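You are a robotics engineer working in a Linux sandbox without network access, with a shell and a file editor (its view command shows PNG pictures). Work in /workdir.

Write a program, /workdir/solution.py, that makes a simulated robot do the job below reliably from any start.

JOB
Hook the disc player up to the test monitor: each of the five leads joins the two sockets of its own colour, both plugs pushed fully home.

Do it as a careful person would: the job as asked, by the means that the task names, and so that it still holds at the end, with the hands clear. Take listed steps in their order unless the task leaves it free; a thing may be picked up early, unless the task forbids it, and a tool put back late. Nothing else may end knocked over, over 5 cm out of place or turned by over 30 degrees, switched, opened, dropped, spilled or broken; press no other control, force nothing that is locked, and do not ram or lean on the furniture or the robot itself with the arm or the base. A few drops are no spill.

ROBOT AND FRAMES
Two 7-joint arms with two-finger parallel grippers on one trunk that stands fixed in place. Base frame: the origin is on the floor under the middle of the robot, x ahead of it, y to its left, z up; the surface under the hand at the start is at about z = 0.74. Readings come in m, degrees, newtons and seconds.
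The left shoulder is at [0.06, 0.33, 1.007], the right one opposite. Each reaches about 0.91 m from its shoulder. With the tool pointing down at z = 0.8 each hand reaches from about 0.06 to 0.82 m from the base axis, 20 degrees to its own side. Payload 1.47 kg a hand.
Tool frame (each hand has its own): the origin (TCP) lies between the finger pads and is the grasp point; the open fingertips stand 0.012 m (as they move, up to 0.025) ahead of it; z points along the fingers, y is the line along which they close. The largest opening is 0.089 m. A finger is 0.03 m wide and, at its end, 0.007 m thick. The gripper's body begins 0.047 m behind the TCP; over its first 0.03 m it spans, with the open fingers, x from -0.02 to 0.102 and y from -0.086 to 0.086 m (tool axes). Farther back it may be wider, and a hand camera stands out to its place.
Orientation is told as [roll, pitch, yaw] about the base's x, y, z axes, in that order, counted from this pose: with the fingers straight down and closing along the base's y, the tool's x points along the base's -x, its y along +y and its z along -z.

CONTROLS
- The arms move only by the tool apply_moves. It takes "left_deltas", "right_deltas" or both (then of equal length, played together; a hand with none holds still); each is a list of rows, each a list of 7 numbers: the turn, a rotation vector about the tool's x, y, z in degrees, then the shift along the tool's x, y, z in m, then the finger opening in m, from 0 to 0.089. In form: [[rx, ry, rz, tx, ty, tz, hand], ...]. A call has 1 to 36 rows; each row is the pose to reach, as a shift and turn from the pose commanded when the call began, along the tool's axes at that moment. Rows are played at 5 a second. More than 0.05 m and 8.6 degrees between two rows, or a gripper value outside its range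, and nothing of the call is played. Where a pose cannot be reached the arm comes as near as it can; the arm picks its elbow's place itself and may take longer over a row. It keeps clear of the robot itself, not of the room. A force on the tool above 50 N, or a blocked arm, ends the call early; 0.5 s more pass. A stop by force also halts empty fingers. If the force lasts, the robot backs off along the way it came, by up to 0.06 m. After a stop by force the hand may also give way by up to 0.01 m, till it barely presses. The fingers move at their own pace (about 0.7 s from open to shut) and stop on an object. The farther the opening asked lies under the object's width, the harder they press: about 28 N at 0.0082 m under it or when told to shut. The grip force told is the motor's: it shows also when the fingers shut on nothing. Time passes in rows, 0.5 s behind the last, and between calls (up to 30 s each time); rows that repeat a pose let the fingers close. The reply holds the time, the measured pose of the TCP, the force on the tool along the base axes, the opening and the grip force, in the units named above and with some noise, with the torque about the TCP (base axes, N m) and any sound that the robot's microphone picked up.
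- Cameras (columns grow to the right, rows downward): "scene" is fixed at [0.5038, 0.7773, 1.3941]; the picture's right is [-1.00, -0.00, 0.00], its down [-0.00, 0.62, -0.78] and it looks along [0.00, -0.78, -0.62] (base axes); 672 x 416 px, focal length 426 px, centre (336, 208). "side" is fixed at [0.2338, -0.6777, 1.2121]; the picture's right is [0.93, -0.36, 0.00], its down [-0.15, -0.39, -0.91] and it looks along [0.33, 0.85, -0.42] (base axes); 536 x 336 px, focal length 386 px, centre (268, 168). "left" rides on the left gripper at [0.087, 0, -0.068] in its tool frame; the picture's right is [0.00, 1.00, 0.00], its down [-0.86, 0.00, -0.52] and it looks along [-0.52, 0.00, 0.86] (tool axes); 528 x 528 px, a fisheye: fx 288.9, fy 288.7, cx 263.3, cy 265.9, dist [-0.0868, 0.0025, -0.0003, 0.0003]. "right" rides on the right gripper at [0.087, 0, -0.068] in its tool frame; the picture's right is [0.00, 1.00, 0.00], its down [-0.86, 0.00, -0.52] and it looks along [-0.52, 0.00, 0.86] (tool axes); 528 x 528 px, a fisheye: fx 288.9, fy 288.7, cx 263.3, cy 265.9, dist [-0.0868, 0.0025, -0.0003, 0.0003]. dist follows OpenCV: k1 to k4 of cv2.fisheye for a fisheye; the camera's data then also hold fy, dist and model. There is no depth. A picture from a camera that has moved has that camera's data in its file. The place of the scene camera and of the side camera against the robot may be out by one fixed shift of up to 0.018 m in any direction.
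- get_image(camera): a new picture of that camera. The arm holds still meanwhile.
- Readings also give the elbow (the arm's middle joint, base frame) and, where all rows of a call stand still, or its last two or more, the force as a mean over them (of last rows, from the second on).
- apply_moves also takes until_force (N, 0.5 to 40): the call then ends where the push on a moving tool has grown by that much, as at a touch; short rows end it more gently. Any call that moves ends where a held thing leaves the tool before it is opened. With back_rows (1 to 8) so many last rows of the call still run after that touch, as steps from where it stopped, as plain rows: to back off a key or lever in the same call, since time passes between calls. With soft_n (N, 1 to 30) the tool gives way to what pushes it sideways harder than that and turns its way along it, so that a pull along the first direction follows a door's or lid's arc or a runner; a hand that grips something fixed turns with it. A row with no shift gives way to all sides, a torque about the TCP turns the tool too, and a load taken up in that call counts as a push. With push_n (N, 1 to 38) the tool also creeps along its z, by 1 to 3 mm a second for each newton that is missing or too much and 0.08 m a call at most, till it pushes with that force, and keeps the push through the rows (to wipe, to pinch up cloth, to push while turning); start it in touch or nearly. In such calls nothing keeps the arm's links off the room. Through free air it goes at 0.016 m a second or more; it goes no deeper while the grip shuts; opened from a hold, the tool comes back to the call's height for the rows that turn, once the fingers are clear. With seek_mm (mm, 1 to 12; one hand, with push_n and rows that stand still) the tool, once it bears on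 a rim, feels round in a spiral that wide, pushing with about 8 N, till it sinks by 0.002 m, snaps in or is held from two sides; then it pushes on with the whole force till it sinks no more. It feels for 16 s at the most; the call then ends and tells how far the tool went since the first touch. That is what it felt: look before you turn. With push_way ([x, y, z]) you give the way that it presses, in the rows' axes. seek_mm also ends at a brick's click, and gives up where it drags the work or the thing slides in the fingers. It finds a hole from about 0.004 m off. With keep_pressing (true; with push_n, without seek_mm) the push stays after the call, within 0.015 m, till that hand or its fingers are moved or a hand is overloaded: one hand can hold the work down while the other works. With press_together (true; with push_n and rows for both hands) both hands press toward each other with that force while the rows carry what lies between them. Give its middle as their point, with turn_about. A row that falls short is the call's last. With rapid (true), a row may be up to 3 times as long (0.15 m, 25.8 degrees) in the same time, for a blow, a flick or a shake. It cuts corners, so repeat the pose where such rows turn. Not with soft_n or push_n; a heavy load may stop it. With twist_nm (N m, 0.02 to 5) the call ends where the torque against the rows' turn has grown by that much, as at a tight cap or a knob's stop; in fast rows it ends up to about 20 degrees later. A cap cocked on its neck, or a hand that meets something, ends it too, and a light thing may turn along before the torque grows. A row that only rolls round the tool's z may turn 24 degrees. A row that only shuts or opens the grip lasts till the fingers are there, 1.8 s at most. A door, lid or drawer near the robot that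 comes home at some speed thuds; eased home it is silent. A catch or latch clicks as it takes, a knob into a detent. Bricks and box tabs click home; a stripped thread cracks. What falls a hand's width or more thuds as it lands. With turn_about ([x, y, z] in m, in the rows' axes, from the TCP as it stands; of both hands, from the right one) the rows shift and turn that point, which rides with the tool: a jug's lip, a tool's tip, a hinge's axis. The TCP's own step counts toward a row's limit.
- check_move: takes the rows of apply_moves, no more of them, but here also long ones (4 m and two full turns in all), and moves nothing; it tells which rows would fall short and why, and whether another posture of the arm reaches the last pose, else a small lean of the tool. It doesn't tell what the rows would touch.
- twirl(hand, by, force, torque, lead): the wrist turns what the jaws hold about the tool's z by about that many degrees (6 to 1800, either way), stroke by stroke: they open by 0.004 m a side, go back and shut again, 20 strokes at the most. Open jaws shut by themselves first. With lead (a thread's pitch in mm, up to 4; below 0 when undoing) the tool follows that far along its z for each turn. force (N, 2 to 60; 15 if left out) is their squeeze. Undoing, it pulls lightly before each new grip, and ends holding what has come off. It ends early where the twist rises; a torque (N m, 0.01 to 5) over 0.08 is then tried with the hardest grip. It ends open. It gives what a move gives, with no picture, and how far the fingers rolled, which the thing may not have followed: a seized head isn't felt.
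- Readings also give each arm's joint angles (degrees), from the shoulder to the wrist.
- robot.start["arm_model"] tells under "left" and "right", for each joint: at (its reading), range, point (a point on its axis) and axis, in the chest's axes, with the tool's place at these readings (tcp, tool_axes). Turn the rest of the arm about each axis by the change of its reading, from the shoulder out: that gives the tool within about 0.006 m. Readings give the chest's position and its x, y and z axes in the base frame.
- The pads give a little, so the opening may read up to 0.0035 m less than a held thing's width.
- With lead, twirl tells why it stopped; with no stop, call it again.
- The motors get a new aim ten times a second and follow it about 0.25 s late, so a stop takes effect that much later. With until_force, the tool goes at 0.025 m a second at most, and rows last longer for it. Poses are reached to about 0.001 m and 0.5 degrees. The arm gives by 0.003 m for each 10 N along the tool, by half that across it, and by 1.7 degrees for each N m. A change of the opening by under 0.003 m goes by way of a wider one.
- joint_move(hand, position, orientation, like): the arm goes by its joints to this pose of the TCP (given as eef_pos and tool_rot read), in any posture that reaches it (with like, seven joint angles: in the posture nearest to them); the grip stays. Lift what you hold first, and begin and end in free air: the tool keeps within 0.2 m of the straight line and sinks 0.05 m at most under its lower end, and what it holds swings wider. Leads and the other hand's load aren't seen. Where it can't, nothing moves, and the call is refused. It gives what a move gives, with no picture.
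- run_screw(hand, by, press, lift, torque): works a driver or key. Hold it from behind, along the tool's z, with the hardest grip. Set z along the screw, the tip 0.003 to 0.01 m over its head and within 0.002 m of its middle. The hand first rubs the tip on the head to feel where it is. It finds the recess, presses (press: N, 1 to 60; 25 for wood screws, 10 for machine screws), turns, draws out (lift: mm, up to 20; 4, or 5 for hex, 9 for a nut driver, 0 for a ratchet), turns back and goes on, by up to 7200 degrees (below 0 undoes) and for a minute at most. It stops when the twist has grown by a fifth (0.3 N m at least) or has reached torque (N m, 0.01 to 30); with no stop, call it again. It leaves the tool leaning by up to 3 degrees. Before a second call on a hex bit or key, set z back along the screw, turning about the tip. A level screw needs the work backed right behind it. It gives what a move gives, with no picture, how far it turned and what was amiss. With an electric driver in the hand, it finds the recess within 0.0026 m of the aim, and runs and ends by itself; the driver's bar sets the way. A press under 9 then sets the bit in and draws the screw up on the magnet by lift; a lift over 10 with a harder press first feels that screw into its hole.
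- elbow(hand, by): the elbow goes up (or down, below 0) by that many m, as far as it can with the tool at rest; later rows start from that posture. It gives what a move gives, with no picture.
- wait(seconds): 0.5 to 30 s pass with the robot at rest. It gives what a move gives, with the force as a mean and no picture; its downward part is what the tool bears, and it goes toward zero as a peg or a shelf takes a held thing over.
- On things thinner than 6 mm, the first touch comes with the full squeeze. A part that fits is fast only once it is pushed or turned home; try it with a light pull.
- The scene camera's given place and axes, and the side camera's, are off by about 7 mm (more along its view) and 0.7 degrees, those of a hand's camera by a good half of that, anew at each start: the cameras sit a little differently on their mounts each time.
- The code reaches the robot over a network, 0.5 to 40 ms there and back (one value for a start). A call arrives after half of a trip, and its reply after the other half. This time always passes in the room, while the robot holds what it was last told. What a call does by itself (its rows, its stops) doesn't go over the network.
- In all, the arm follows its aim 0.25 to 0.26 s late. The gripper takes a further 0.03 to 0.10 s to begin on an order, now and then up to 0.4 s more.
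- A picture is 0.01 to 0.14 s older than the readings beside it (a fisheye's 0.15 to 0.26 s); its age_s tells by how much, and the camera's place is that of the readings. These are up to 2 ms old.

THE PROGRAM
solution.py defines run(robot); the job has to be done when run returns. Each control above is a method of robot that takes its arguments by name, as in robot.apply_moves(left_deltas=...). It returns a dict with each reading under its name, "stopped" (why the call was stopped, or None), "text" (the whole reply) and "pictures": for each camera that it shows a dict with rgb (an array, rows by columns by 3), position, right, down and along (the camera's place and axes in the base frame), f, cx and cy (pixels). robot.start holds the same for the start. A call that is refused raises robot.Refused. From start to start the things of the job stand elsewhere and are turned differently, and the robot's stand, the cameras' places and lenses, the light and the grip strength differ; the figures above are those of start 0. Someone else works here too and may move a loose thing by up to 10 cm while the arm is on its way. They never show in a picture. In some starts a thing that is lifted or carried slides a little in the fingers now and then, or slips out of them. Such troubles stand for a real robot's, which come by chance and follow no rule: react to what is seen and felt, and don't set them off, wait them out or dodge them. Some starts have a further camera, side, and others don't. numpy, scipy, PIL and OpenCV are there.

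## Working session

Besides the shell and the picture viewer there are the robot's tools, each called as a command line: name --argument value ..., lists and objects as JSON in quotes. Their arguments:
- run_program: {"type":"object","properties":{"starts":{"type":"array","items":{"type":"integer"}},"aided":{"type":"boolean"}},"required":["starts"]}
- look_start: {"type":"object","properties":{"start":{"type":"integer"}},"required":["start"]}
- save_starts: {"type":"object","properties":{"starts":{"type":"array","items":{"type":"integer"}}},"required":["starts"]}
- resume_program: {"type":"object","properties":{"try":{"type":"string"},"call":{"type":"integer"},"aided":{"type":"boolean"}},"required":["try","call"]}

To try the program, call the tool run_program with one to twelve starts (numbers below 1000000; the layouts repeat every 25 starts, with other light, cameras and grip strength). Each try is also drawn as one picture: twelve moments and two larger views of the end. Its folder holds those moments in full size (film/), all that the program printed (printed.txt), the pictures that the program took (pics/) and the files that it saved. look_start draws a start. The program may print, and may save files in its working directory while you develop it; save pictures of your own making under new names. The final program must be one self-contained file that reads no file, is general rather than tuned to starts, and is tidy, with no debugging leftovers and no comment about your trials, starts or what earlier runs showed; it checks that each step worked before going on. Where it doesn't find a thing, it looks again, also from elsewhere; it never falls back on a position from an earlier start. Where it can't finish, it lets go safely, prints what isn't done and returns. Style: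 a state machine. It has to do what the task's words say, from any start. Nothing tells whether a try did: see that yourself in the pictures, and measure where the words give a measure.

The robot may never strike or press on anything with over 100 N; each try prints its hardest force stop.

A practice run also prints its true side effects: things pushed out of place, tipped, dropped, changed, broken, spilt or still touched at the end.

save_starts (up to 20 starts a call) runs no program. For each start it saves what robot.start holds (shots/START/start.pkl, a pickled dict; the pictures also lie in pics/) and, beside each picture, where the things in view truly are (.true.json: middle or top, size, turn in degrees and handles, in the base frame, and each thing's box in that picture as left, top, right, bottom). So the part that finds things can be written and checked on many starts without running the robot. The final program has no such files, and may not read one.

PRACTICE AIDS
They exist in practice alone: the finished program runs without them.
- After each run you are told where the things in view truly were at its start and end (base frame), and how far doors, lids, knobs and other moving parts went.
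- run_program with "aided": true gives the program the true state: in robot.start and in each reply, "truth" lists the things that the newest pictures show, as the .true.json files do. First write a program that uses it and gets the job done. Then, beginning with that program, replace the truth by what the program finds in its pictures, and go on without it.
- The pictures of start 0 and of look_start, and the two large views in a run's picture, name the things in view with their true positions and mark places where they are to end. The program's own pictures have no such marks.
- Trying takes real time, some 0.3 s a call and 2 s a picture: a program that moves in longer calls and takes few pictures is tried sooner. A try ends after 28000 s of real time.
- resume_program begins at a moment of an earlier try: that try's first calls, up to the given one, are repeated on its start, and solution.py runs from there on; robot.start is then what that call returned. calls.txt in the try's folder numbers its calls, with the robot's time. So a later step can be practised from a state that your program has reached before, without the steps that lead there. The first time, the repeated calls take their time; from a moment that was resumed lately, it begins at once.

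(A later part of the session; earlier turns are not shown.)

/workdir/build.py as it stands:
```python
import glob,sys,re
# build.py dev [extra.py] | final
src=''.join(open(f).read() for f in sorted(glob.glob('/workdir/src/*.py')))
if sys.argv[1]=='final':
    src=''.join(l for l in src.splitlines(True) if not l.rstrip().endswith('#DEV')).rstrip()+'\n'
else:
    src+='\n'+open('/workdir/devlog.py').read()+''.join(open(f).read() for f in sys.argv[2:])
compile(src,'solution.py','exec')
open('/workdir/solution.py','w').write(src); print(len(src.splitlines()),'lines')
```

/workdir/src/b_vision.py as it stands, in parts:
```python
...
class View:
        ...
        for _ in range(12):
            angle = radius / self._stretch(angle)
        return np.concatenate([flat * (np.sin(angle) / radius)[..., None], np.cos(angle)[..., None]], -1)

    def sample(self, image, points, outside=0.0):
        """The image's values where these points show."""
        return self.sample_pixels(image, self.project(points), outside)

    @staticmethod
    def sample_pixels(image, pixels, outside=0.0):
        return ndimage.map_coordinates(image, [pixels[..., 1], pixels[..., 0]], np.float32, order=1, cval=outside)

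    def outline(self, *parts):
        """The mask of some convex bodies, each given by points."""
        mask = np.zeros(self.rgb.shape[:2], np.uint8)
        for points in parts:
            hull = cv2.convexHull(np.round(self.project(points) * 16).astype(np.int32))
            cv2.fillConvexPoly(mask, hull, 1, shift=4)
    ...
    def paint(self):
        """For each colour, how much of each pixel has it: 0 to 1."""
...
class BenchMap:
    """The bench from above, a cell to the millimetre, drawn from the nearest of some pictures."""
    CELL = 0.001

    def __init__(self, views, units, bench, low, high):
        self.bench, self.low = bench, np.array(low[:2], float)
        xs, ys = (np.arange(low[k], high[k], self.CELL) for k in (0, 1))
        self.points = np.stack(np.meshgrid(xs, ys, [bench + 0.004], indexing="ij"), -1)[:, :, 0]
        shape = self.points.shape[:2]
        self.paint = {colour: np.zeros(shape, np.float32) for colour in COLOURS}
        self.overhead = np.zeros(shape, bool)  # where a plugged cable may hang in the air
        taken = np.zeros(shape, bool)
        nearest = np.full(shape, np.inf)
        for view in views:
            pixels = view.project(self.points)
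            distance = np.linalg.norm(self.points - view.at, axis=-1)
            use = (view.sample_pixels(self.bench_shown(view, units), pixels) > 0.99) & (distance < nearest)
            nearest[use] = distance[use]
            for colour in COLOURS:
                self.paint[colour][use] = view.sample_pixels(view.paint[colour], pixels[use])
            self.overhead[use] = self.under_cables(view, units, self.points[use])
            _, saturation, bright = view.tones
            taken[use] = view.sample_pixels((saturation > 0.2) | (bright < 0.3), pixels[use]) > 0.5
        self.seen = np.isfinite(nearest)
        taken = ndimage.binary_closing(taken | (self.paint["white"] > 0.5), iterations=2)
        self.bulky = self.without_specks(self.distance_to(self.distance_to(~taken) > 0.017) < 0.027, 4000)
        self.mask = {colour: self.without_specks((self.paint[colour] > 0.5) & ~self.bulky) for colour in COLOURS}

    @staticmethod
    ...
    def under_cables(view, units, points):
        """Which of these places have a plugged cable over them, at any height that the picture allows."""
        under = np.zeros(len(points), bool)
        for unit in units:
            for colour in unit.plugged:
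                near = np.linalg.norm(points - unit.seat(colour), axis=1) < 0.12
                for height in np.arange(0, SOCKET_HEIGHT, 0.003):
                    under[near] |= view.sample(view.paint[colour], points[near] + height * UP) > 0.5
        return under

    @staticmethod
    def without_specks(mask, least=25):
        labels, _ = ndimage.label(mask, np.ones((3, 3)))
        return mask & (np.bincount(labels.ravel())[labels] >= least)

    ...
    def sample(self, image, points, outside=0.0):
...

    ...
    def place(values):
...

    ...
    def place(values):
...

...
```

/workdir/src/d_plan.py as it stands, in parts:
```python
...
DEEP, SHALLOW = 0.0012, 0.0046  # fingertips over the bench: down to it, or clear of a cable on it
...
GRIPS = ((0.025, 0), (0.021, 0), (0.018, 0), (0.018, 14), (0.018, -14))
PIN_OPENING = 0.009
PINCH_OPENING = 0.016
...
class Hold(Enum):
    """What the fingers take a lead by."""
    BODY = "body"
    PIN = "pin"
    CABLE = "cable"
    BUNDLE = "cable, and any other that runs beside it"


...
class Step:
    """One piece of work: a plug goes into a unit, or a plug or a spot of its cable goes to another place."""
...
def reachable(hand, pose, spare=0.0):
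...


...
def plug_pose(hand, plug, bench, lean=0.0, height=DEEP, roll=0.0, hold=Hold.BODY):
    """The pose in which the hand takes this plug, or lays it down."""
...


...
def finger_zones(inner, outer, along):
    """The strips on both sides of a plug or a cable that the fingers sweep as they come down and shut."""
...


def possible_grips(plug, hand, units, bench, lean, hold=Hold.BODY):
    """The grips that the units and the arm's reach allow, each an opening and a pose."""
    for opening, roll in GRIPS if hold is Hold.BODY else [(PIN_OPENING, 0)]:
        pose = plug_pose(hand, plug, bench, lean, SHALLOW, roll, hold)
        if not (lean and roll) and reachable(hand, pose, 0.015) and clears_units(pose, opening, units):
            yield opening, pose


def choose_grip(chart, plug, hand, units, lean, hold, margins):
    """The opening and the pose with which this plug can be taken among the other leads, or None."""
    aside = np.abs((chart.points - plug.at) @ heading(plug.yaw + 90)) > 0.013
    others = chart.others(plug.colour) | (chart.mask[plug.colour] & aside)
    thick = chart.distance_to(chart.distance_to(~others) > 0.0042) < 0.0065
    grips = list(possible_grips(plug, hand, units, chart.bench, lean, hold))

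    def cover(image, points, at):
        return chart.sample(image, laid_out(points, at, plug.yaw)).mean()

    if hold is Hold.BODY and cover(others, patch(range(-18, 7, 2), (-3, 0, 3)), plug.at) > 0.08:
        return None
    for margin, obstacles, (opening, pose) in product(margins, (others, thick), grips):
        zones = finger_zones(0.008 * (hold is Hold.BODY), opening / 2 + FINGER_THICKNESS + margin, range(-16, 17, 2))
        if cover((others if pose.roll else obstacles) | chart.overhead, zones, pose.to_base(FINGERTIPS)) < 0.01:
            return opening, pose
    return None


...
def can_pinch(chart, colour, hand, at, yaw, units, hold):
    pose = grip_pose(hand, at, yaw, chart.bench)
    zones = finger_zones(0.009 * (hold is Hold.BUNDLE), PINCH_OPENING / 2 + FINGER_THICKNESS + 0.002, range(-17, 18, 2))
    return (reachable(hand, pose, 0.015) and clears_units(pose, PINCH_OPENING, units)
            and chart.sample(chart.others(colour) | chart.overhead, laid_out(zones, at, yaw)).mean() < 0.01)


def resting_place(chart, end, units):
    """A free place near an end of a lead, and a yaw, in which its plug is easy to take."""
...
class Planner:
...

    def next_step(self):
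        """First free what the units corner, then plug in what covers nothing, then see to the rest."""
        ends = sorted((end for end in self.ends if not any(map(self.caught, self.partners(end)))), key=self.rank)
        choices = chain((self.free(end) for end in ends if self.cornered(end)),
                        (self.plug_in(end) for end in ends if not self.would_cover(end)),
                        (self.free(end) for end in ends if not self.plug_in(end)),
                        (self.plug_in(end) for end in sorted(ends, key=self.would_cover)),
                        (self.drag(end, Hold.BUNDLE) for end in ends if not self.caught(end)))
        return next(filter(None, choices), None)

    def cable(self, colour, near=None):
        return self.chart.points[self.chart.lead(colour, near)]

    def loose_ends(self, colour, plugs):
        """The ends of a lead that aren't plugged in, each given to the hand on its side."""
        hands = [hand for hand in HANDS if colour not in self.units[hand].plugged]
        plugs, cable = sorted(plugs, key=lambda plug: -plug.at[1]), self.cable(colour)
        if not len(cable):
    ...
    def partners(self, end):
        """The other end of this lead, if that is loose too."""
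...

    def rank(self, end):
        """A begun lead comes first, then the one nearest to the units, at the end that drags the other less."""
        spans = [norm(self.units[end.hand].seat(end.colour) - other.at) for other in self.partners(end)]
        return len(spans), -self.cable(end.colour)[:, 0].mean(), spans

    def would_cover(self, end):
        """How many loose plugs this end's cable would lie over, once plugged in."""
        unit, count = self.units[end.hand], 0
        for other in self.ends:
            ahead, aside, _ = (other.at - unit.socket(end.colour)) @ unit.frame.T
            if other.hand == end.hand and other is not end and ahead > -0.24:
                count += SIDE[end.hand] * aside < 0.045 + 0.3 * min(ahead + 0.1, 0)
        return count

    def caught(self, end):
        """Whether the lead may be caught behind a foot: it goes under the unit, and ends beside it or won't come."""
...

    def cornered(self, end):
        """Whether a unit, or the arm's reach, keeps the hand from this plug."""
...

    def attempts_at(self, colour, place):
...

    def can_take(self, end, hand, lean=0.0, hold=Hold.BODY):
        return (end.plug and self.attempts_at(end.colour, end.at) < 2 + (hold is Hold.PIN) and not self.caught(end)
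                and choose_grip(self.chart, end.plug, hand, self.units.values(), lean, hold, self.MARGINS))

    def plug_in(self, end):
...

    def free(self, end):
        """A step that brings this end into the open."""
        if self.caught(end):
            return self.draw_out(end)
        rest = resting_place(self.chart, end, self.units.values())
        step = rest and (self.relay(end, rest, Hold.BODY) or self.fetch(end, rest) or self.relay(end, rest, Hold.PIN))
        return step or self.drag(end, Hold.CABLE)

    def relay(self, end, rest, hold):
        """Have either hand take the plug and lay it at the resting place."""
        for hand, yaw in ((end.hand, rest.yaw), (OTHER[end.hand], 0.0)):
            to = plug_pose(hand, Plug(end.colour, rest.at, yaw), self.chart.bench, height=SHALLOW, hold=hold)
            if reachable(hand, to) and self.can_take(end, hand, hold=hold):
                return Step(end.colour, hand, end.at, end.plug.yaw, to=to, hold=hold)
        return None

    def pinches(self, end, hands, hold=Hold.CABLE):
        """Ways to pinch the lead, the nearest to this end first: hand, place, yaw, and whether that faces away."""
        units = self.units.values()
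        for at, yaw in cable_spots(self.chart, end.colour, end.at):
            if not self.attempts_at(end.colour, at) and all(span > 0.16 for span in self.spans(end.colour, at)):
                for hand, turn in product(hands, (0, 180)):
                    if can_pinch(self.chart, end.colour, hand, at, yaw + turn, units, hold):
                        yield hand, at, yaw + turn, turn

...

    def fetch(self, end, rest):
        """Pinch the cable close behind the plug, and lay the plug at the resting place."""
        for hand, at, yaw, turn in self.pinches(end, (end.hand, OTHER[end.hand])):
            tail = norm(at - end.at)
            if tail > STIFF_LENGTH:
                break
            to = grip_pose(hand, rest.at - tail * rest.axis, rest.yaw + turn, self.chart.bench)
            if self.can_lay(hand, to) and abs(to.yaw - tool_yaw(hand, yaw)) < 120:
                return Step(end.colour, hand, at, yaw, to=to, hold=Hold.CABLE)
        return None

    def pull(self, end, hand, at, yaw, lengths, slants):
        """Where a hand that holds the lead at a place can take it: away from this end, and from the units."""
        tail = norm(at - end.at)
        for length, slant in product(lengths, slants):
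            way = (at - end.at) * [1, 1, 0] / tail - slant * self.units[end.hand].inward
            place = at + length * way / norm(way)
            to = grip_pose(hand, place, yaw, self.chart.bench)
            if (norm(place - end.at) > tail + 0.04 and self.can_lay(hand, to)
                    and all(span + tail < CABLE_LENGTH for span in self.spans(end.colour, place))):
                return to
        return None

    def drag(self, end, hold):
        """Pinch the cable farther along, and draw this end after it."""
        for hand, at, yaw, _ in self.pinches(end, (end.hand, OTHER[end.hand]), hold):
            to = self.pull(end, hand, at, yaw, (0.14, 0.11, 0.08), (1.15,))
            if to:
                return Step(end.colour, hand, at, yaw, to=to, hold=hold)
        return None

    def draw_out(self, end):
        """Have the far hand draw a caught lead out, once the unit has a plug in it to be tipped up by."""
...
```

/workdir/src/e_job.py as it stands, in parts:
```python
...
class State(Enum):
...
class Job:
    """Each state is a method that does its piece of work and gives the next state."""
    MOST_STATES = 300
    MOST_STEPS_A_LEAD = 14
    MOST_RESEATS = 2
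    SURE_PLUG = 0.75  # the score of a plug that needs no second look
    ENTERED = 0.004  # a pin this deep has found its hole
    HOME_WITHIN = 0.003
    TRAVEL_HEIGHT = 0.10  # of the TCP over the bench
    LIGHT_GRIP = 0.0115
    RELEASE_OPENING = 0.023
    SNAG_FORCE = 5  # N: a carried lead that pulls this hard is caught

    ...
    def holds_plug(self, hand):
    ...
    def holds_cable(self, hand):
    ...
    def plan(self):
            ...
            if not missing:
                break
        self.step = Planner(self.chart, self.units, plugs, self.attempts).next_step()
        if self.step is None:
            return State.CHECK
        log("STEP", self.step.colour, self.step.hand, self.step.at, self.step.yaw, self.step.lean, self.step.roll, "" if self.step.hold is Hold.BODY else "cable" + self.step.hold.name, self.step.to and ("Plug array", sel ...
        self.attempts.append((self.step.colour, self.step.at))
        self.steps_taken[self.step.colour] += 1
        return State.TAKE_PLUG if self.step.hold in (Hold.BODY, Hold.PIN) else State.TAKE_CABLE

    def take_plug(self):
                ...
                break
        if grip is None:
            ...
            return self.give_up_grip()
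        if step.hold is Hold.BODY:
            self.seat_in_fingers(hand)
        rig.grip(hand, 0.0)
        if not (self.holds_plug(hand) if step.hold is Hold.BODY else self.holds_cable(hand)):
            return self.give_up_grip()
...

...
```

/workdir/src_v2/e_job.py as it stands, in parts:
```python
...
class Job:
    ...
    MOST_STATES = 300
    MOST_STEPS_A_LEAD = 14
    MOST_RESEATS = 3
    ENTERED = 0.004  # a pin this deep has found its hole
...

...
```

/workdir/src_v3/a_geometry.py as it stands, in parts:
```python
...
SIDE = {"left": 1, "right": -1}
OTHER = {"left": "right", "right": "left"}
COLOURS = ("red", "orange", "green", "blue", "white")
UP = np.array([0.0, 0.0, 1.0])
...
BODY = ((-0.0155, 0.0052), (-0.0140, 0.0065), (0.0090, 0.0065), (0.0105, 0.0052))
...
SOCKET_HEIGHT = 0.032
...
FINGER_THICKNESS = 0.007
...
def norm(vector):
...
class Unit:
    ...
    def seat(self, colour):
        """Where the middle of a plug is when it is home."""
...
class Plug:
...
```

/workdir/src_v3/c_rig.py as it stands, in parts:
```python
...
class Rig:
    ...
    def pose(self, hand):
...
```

```bash
cd /workdir && python3 - <<'EOF'
def sub(f,a,b,n=1):
    s=open(f).read(); assert s.count(a)==n,(f,a,s.count(a)); open(f,'w').write(s.replace(a,b))
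V='src/b_vision.py'; P='src/d_plan.py'; J='src/e_job.py'
sub(V,'''    CELL = 0.001

''','''    CELL = 0.001
    SPECK = 25  # cells: smaller marks are noise
    GLINT = 90  # cells: a plug's bare metal shines white, but no larger than this

''')
sub(V,'''        self.mask = {colour: self.without_specks((self.paint[colour] > 0.5) & ~self.bulky) for colour in COLOURS}
''','''        self.mask = {colour: self.without_specks((self.paint[colour] > 0.5) & ~self.bulky,
                                                 self.GLINT if colour == "white" else self.SPECK) for colour in COLOURS}
''')
sub(V,'''    @staticmethod
    def under_cables(view, units, points):''','''    def under_cables(self, view, units, points):''')
sub(V,'''                for height in np.arange(0, SOCKET_HEIGHT, 0.003):
                    under[near] |= view.sample(view.paint[colour], points[near] + height * UP) > 0.5
''','''                pixels_a_cell = (self.CELL * view.focal[0] / norm(unit.seat(colour) - view.at)) ** 2
                cable = self.without_specks(view.paint[colour] > 0.5, self.GLINT * pixels_a_cell)
                for height in np.arange(0, SOCKET_HEIGHT, 0.003):
                    under[near] |= view.sample(cable, points[near] + height * UP) > 0.5
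''')
sub(V,"def without_specks(mask, least=25):","def without_specks(mask, least):")

sub(P,'''    BODY = "body"
    PIN = "pin"
    CABLE = "cable"
    BUNDLE = "cable, and any other that runs beside it"
''','''    BODY = "the plug's body"
    PIN = "the plug's pin"
    COVERED = "the plug's body, pushing aside the cables over it"
    CABLE = "the cable"
    BUNDLE = "the cable, with any other that runs beside it"
''')
sub(P,"in GRIPS if hold is Hold.BODY else [(PIN_OPENING, 0)]:","in [(PIN_OPENING, 0)] if hold is Hold.PIN else GRIPS:")
sub(P,'''    grips = list(possible_grips(''','''    overhead = chart.overhead & (hold is not Hold.COVERED)
    grips = list(possible_grips(''')
sub(P,'''0.008 * (hold is Hold.BODY), opening''','''0.008 * (hold is not Hold.PIN), opening''')
sub(P,'''        zones = finger_zones(0.008 * (hold is not Hold.PIN), opening / 2 + FINGER_THICKNESS + margin, range(-16, 17, 2))
''','''        inner = 0.0 if hold is Hold.PIN else 0.008
        zones = finger_zones(inner, opening / 2 + FINGER_THICKNESS + margin, range(-16, 17, 2))
''')
sub(P,"(others if pose.roll else obstacles) | chart.overhead,","(others if pose.roll else obstacles) | overhead,")
sub(P,'''    zones = finger_zones(0.009 * (hold is Hold.BUNDLE), PINCH_OPENING / 2 + FINGER_THICKNESS + 0.002, range(-17, 18, 2))
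''','''    inner = 0.009 if hold is Hold.BUNDLE else 0.0
    zones = finger_zones(inner, PINCH_OPENING / 2 + FINGER_THICKNESS + 0.002, range(-17, 18, 2))
''')
s=open(P).read()
a=s.index('    def next_step(self):'); b=s.index('    def cable(self, colour, near=None):')
s=s[:a]+'''    def next_step(self):
        """First free what the units corner, then plug in what covers nothing, then see to the rest."""
        ends = sorted((end for end in self.ends if not any(map(self.caught, self.partners(end)))), key=self.rank)

        def hindered():
            return (end for end in ends if not self.plug_in(end))

        choices = chain((self.free(end) for end in ends if self.cornered(end)),
                        (self.plug_in(end) for end in ends if not self.would_cover(end)),
                        (self.free(end) for end in hindered()),
                        (self.relay(other, Hold.BODY) for end in hindered() for other in self.neighbours(end)),
                        (self.relay(end, Hold.COVERED) for end in hindered()),
                        (self.plug_in(end) for end in sorted(ends, key=self.would_cover)),
                        (self.drag(end, Hold.BUNDLE) for end in ends if not self.caught(end)))
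        return next(filter(None, choices), None)

'''+s[b:]
a=s.index('    def free(self, end):'); b=s.index('    def pinches(self')
s=s[:a]+'''    def free(self, end):
        """A step that brings this end into the open."""
        if self.caught(end):
            return self.draw_out(end)
        return self.relay(end, Hold.BODY) or self.fetch(end) or self.relay(end, Hold.PIN) or self.drag(end, Hold.CABLE)

    def relay(self, end, hold):
        """Have either hand take the plug and lay it at a resting place."""
        hands = [hand for hand in (end.hand, OTHER[end.hand]) if self.can_take(end, hand, hold=hold)]
        rest = hands and resting_place(self.chart, end, self.units.values())
        for hand in hands if rest else []:
            plug = Plug(end.colour, rest.at, rest.yaw if hand == end.hand else 0.0)
            to = plug_pose(hand, plug, self.chart.bench, height=SHALLOW, hold=hold)
            if reachable(hand, to):
                return Step(end.colour, hand, end.at, end.plug.yaw, to=to, hold=hold)
        return None

'''+s[b:]
open(P,'w').write(s)
sub(P,'''    def fetch(self, end, rest):
        """Pinch the cable close behind the plug, and lay the plug at the resting place."""
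        for hand, at, yaw, turn in self.pinches(end, (end.hand, OTHER[end.hand])):''','''    def fetch(self, end):
        """Pinch the cable close behind the plug, and lay the plug at a resting place."""
        rest = resting_place(self.chart, end, self.units.values())
        for hand, at, yaw, turn in self.pinches(end, (end.hand, OTHER[end.hand])) if rest else []:''')
sub(P,'''    def rank(self, end):''','''    def neighbours(self, end):
        """The loose ends that lie right beside this one."""
        return [other for other in self.ends if other is not end and norm(other.at - end.at) < 0.035]

    def rank(self, end):''')
sub(P,'''        """How many loose plugs this end's cable would lie over, once plugged in."""''','''        """How many loose plugs this end's cable would lie over, once plugged in.  One near the unit counts more."""''')
sub(P,'''                count += SIDE[end.hand] * aside < 0.045 + 0.3 * min(ahead + 0.1, 0)
''','''                count += (SIDE[end.hand] * aside < 0.045 + 0.3 * min(ahead + 0.1, 0)) * (5 if ahead > -0.11 else 1)
''')
sub(P,"< 2 + (hold is Hold.PIN) and","< 2 + (hold is not Hold.BODY) and")
sub(P,'''        return (end.plug and self.attempts_at(end.colour, end.at) < 2 + (hold is not Hold.BODY) and not self.caught(end)
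''','''        most_attempts = 2 if hold is Hold.BODY else 4
        return (end.plug and self.attempts_at(end.colour, end.at) < most_attempts and not self.caught(end)
''')
sub(P,"(0.14, 0.11, 0.08), (1.15,))","(0.14, 0.11, 0.08), (1.15, 0.5, 0.0, -0.4))")
sub(P,"        for length, slant in product(lengths, slants):","        for length, slant in product(lengths, slants):")
sub(J,"return State.TAKE_PLUG if self.step.hold in (Hold.BODY, Hold.PIN) else State.TAKE_CABLE","return State.TAKE_CABLE if self.step.hold in (Hold.CABLE, Hold.BUNDLE) else State.TAKE_PLUG")
sub(J,"        if step.hold is Hold.BODY:\n","        if step.hold is not Hold.PIN:\n")
sub(J,"(self.holds_plug(hand) if step.hold is Hold.BODY else self.holds_cable(hand))","(self.holds_cable(hand) if step.hold is Hold.PIN else self.holds_plug(hand))")
sub(J,"MOST_RESEATS = 2","MOST_RESEATS = 3")
EOF
python3 t18.py 017_start59:21 017_start59:51 017_start59:55-60 017_start59:63 017_start59:68-73 017_start55:16 017_start55:57 017_start55:67 015_start56:72
```

```text
017_start59:21 2.8 0.5 gl!!!!!! bl!!!!!!!!!!! br or ol wr wl rr!!!!! rl!!!!! => ('blue', 'right', 'BODY', '')
017_start59:51 2.2 0.5 gl! bl!!!!! rl!!!!! => ('green', 'left', 'BODY', '')
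017_start59:55-60 5.1 0.7 glH! rl!!!!! => ('green', 'left', 'CABLE', '')
017_start59:63 2.3 1.0 glH! rl! => ('green', 'left', 'CABLE', '')
017_start59:68-73 5.9 2.1 glH => ('green', 'left', 'CABLE', '')
017_start55:16 1.4 0.4 br blH! gr glH!!!!! ol or wr wl rr!!!!! rl!!!!!! => ('blue', 'right', 'BODY', '')
017_start55:57 2.1 0.5 bl!!!!! gl!!!!! rl!!!!! => ('blue', 'left', 'BODY', '')
017_start55:67 2.3 0.9 blH => ('blue', 'left', 'CABLE', '')
015_start56:72 2.2 0.9 blH glH => ('blue', 'left', 'PIN', '')
```

View /workdir/v/a.png

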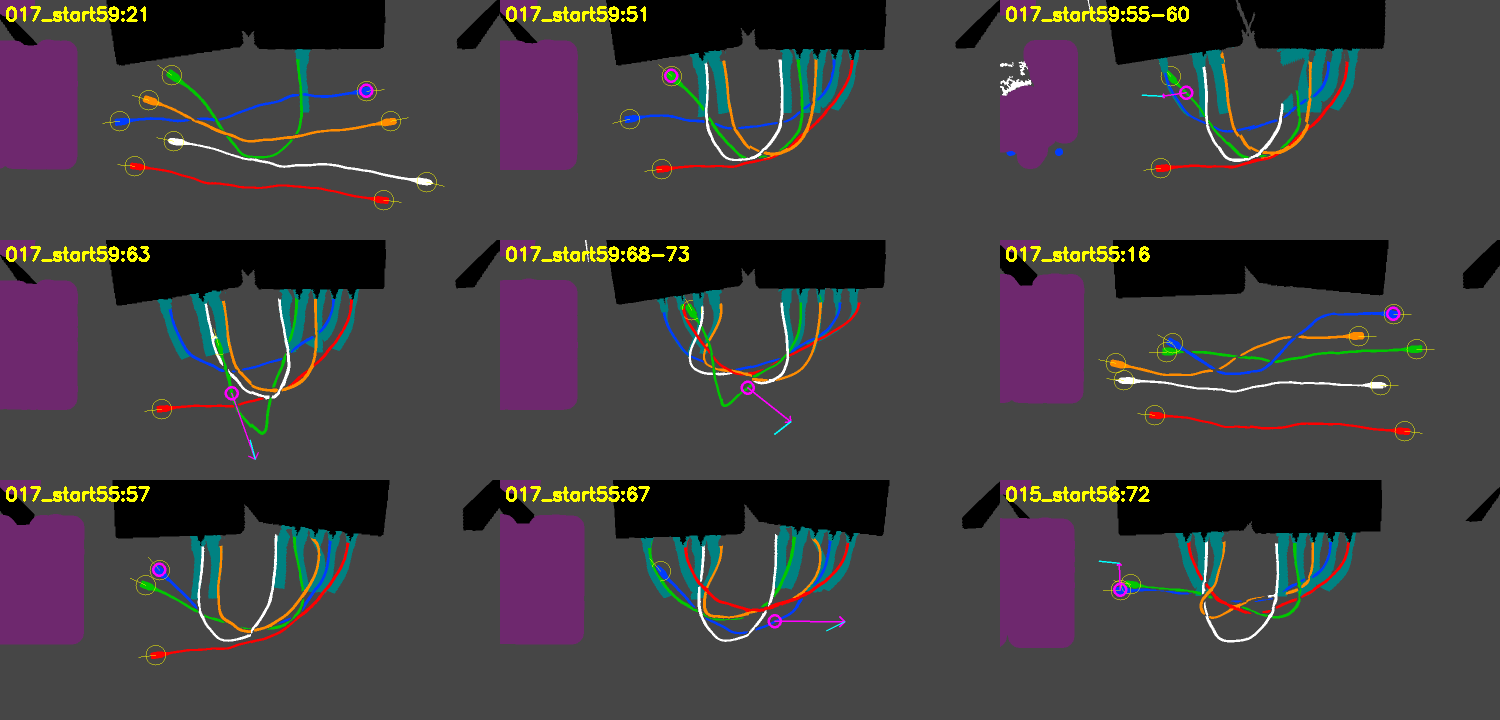

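```bash
cd /workdir && python3 - <<'EOF'
def sub(f,a,b,n=1):
    s=open(f).read(); assert s.count(a)==n,(f,a,s.count(a)); open(f,'w').write(s.replace(a,b))
P='src/d_plan.py'
sub(P,'''                        (self.relay(end, Hold.COVERED) for end in hindered()),
''','')
sub(P,'''        return self.relay(end, Hold.BODY) or self.fetch(end) or self.relay(end, Hold.PIN) or self.drag(end, Hold.CABLE)
''','''        return (self.relay(end, Hold.BODY) or self.fetch(end) or self.relay(end, Hold.PIN)
                or self.relay(end, Hold.COVERED) or self.drag(end, Hold.CABLE))
''')
EOF
python3 t18.py 017_start59:63 017_start59:68-73 017_start55:67; python3 build.py dev
```

```text
017_start59:63 2.0 1.0 glH! rl! => ('green', 'left', 'COVERED', '')
017_start59:68-73 4.2 0.8 glH => ('green', 'left', 'COVERED', '')
017_start55:67 1.9 0.8 blH => ('blue', 'left', 'COVERED', '')
1741 lines
```

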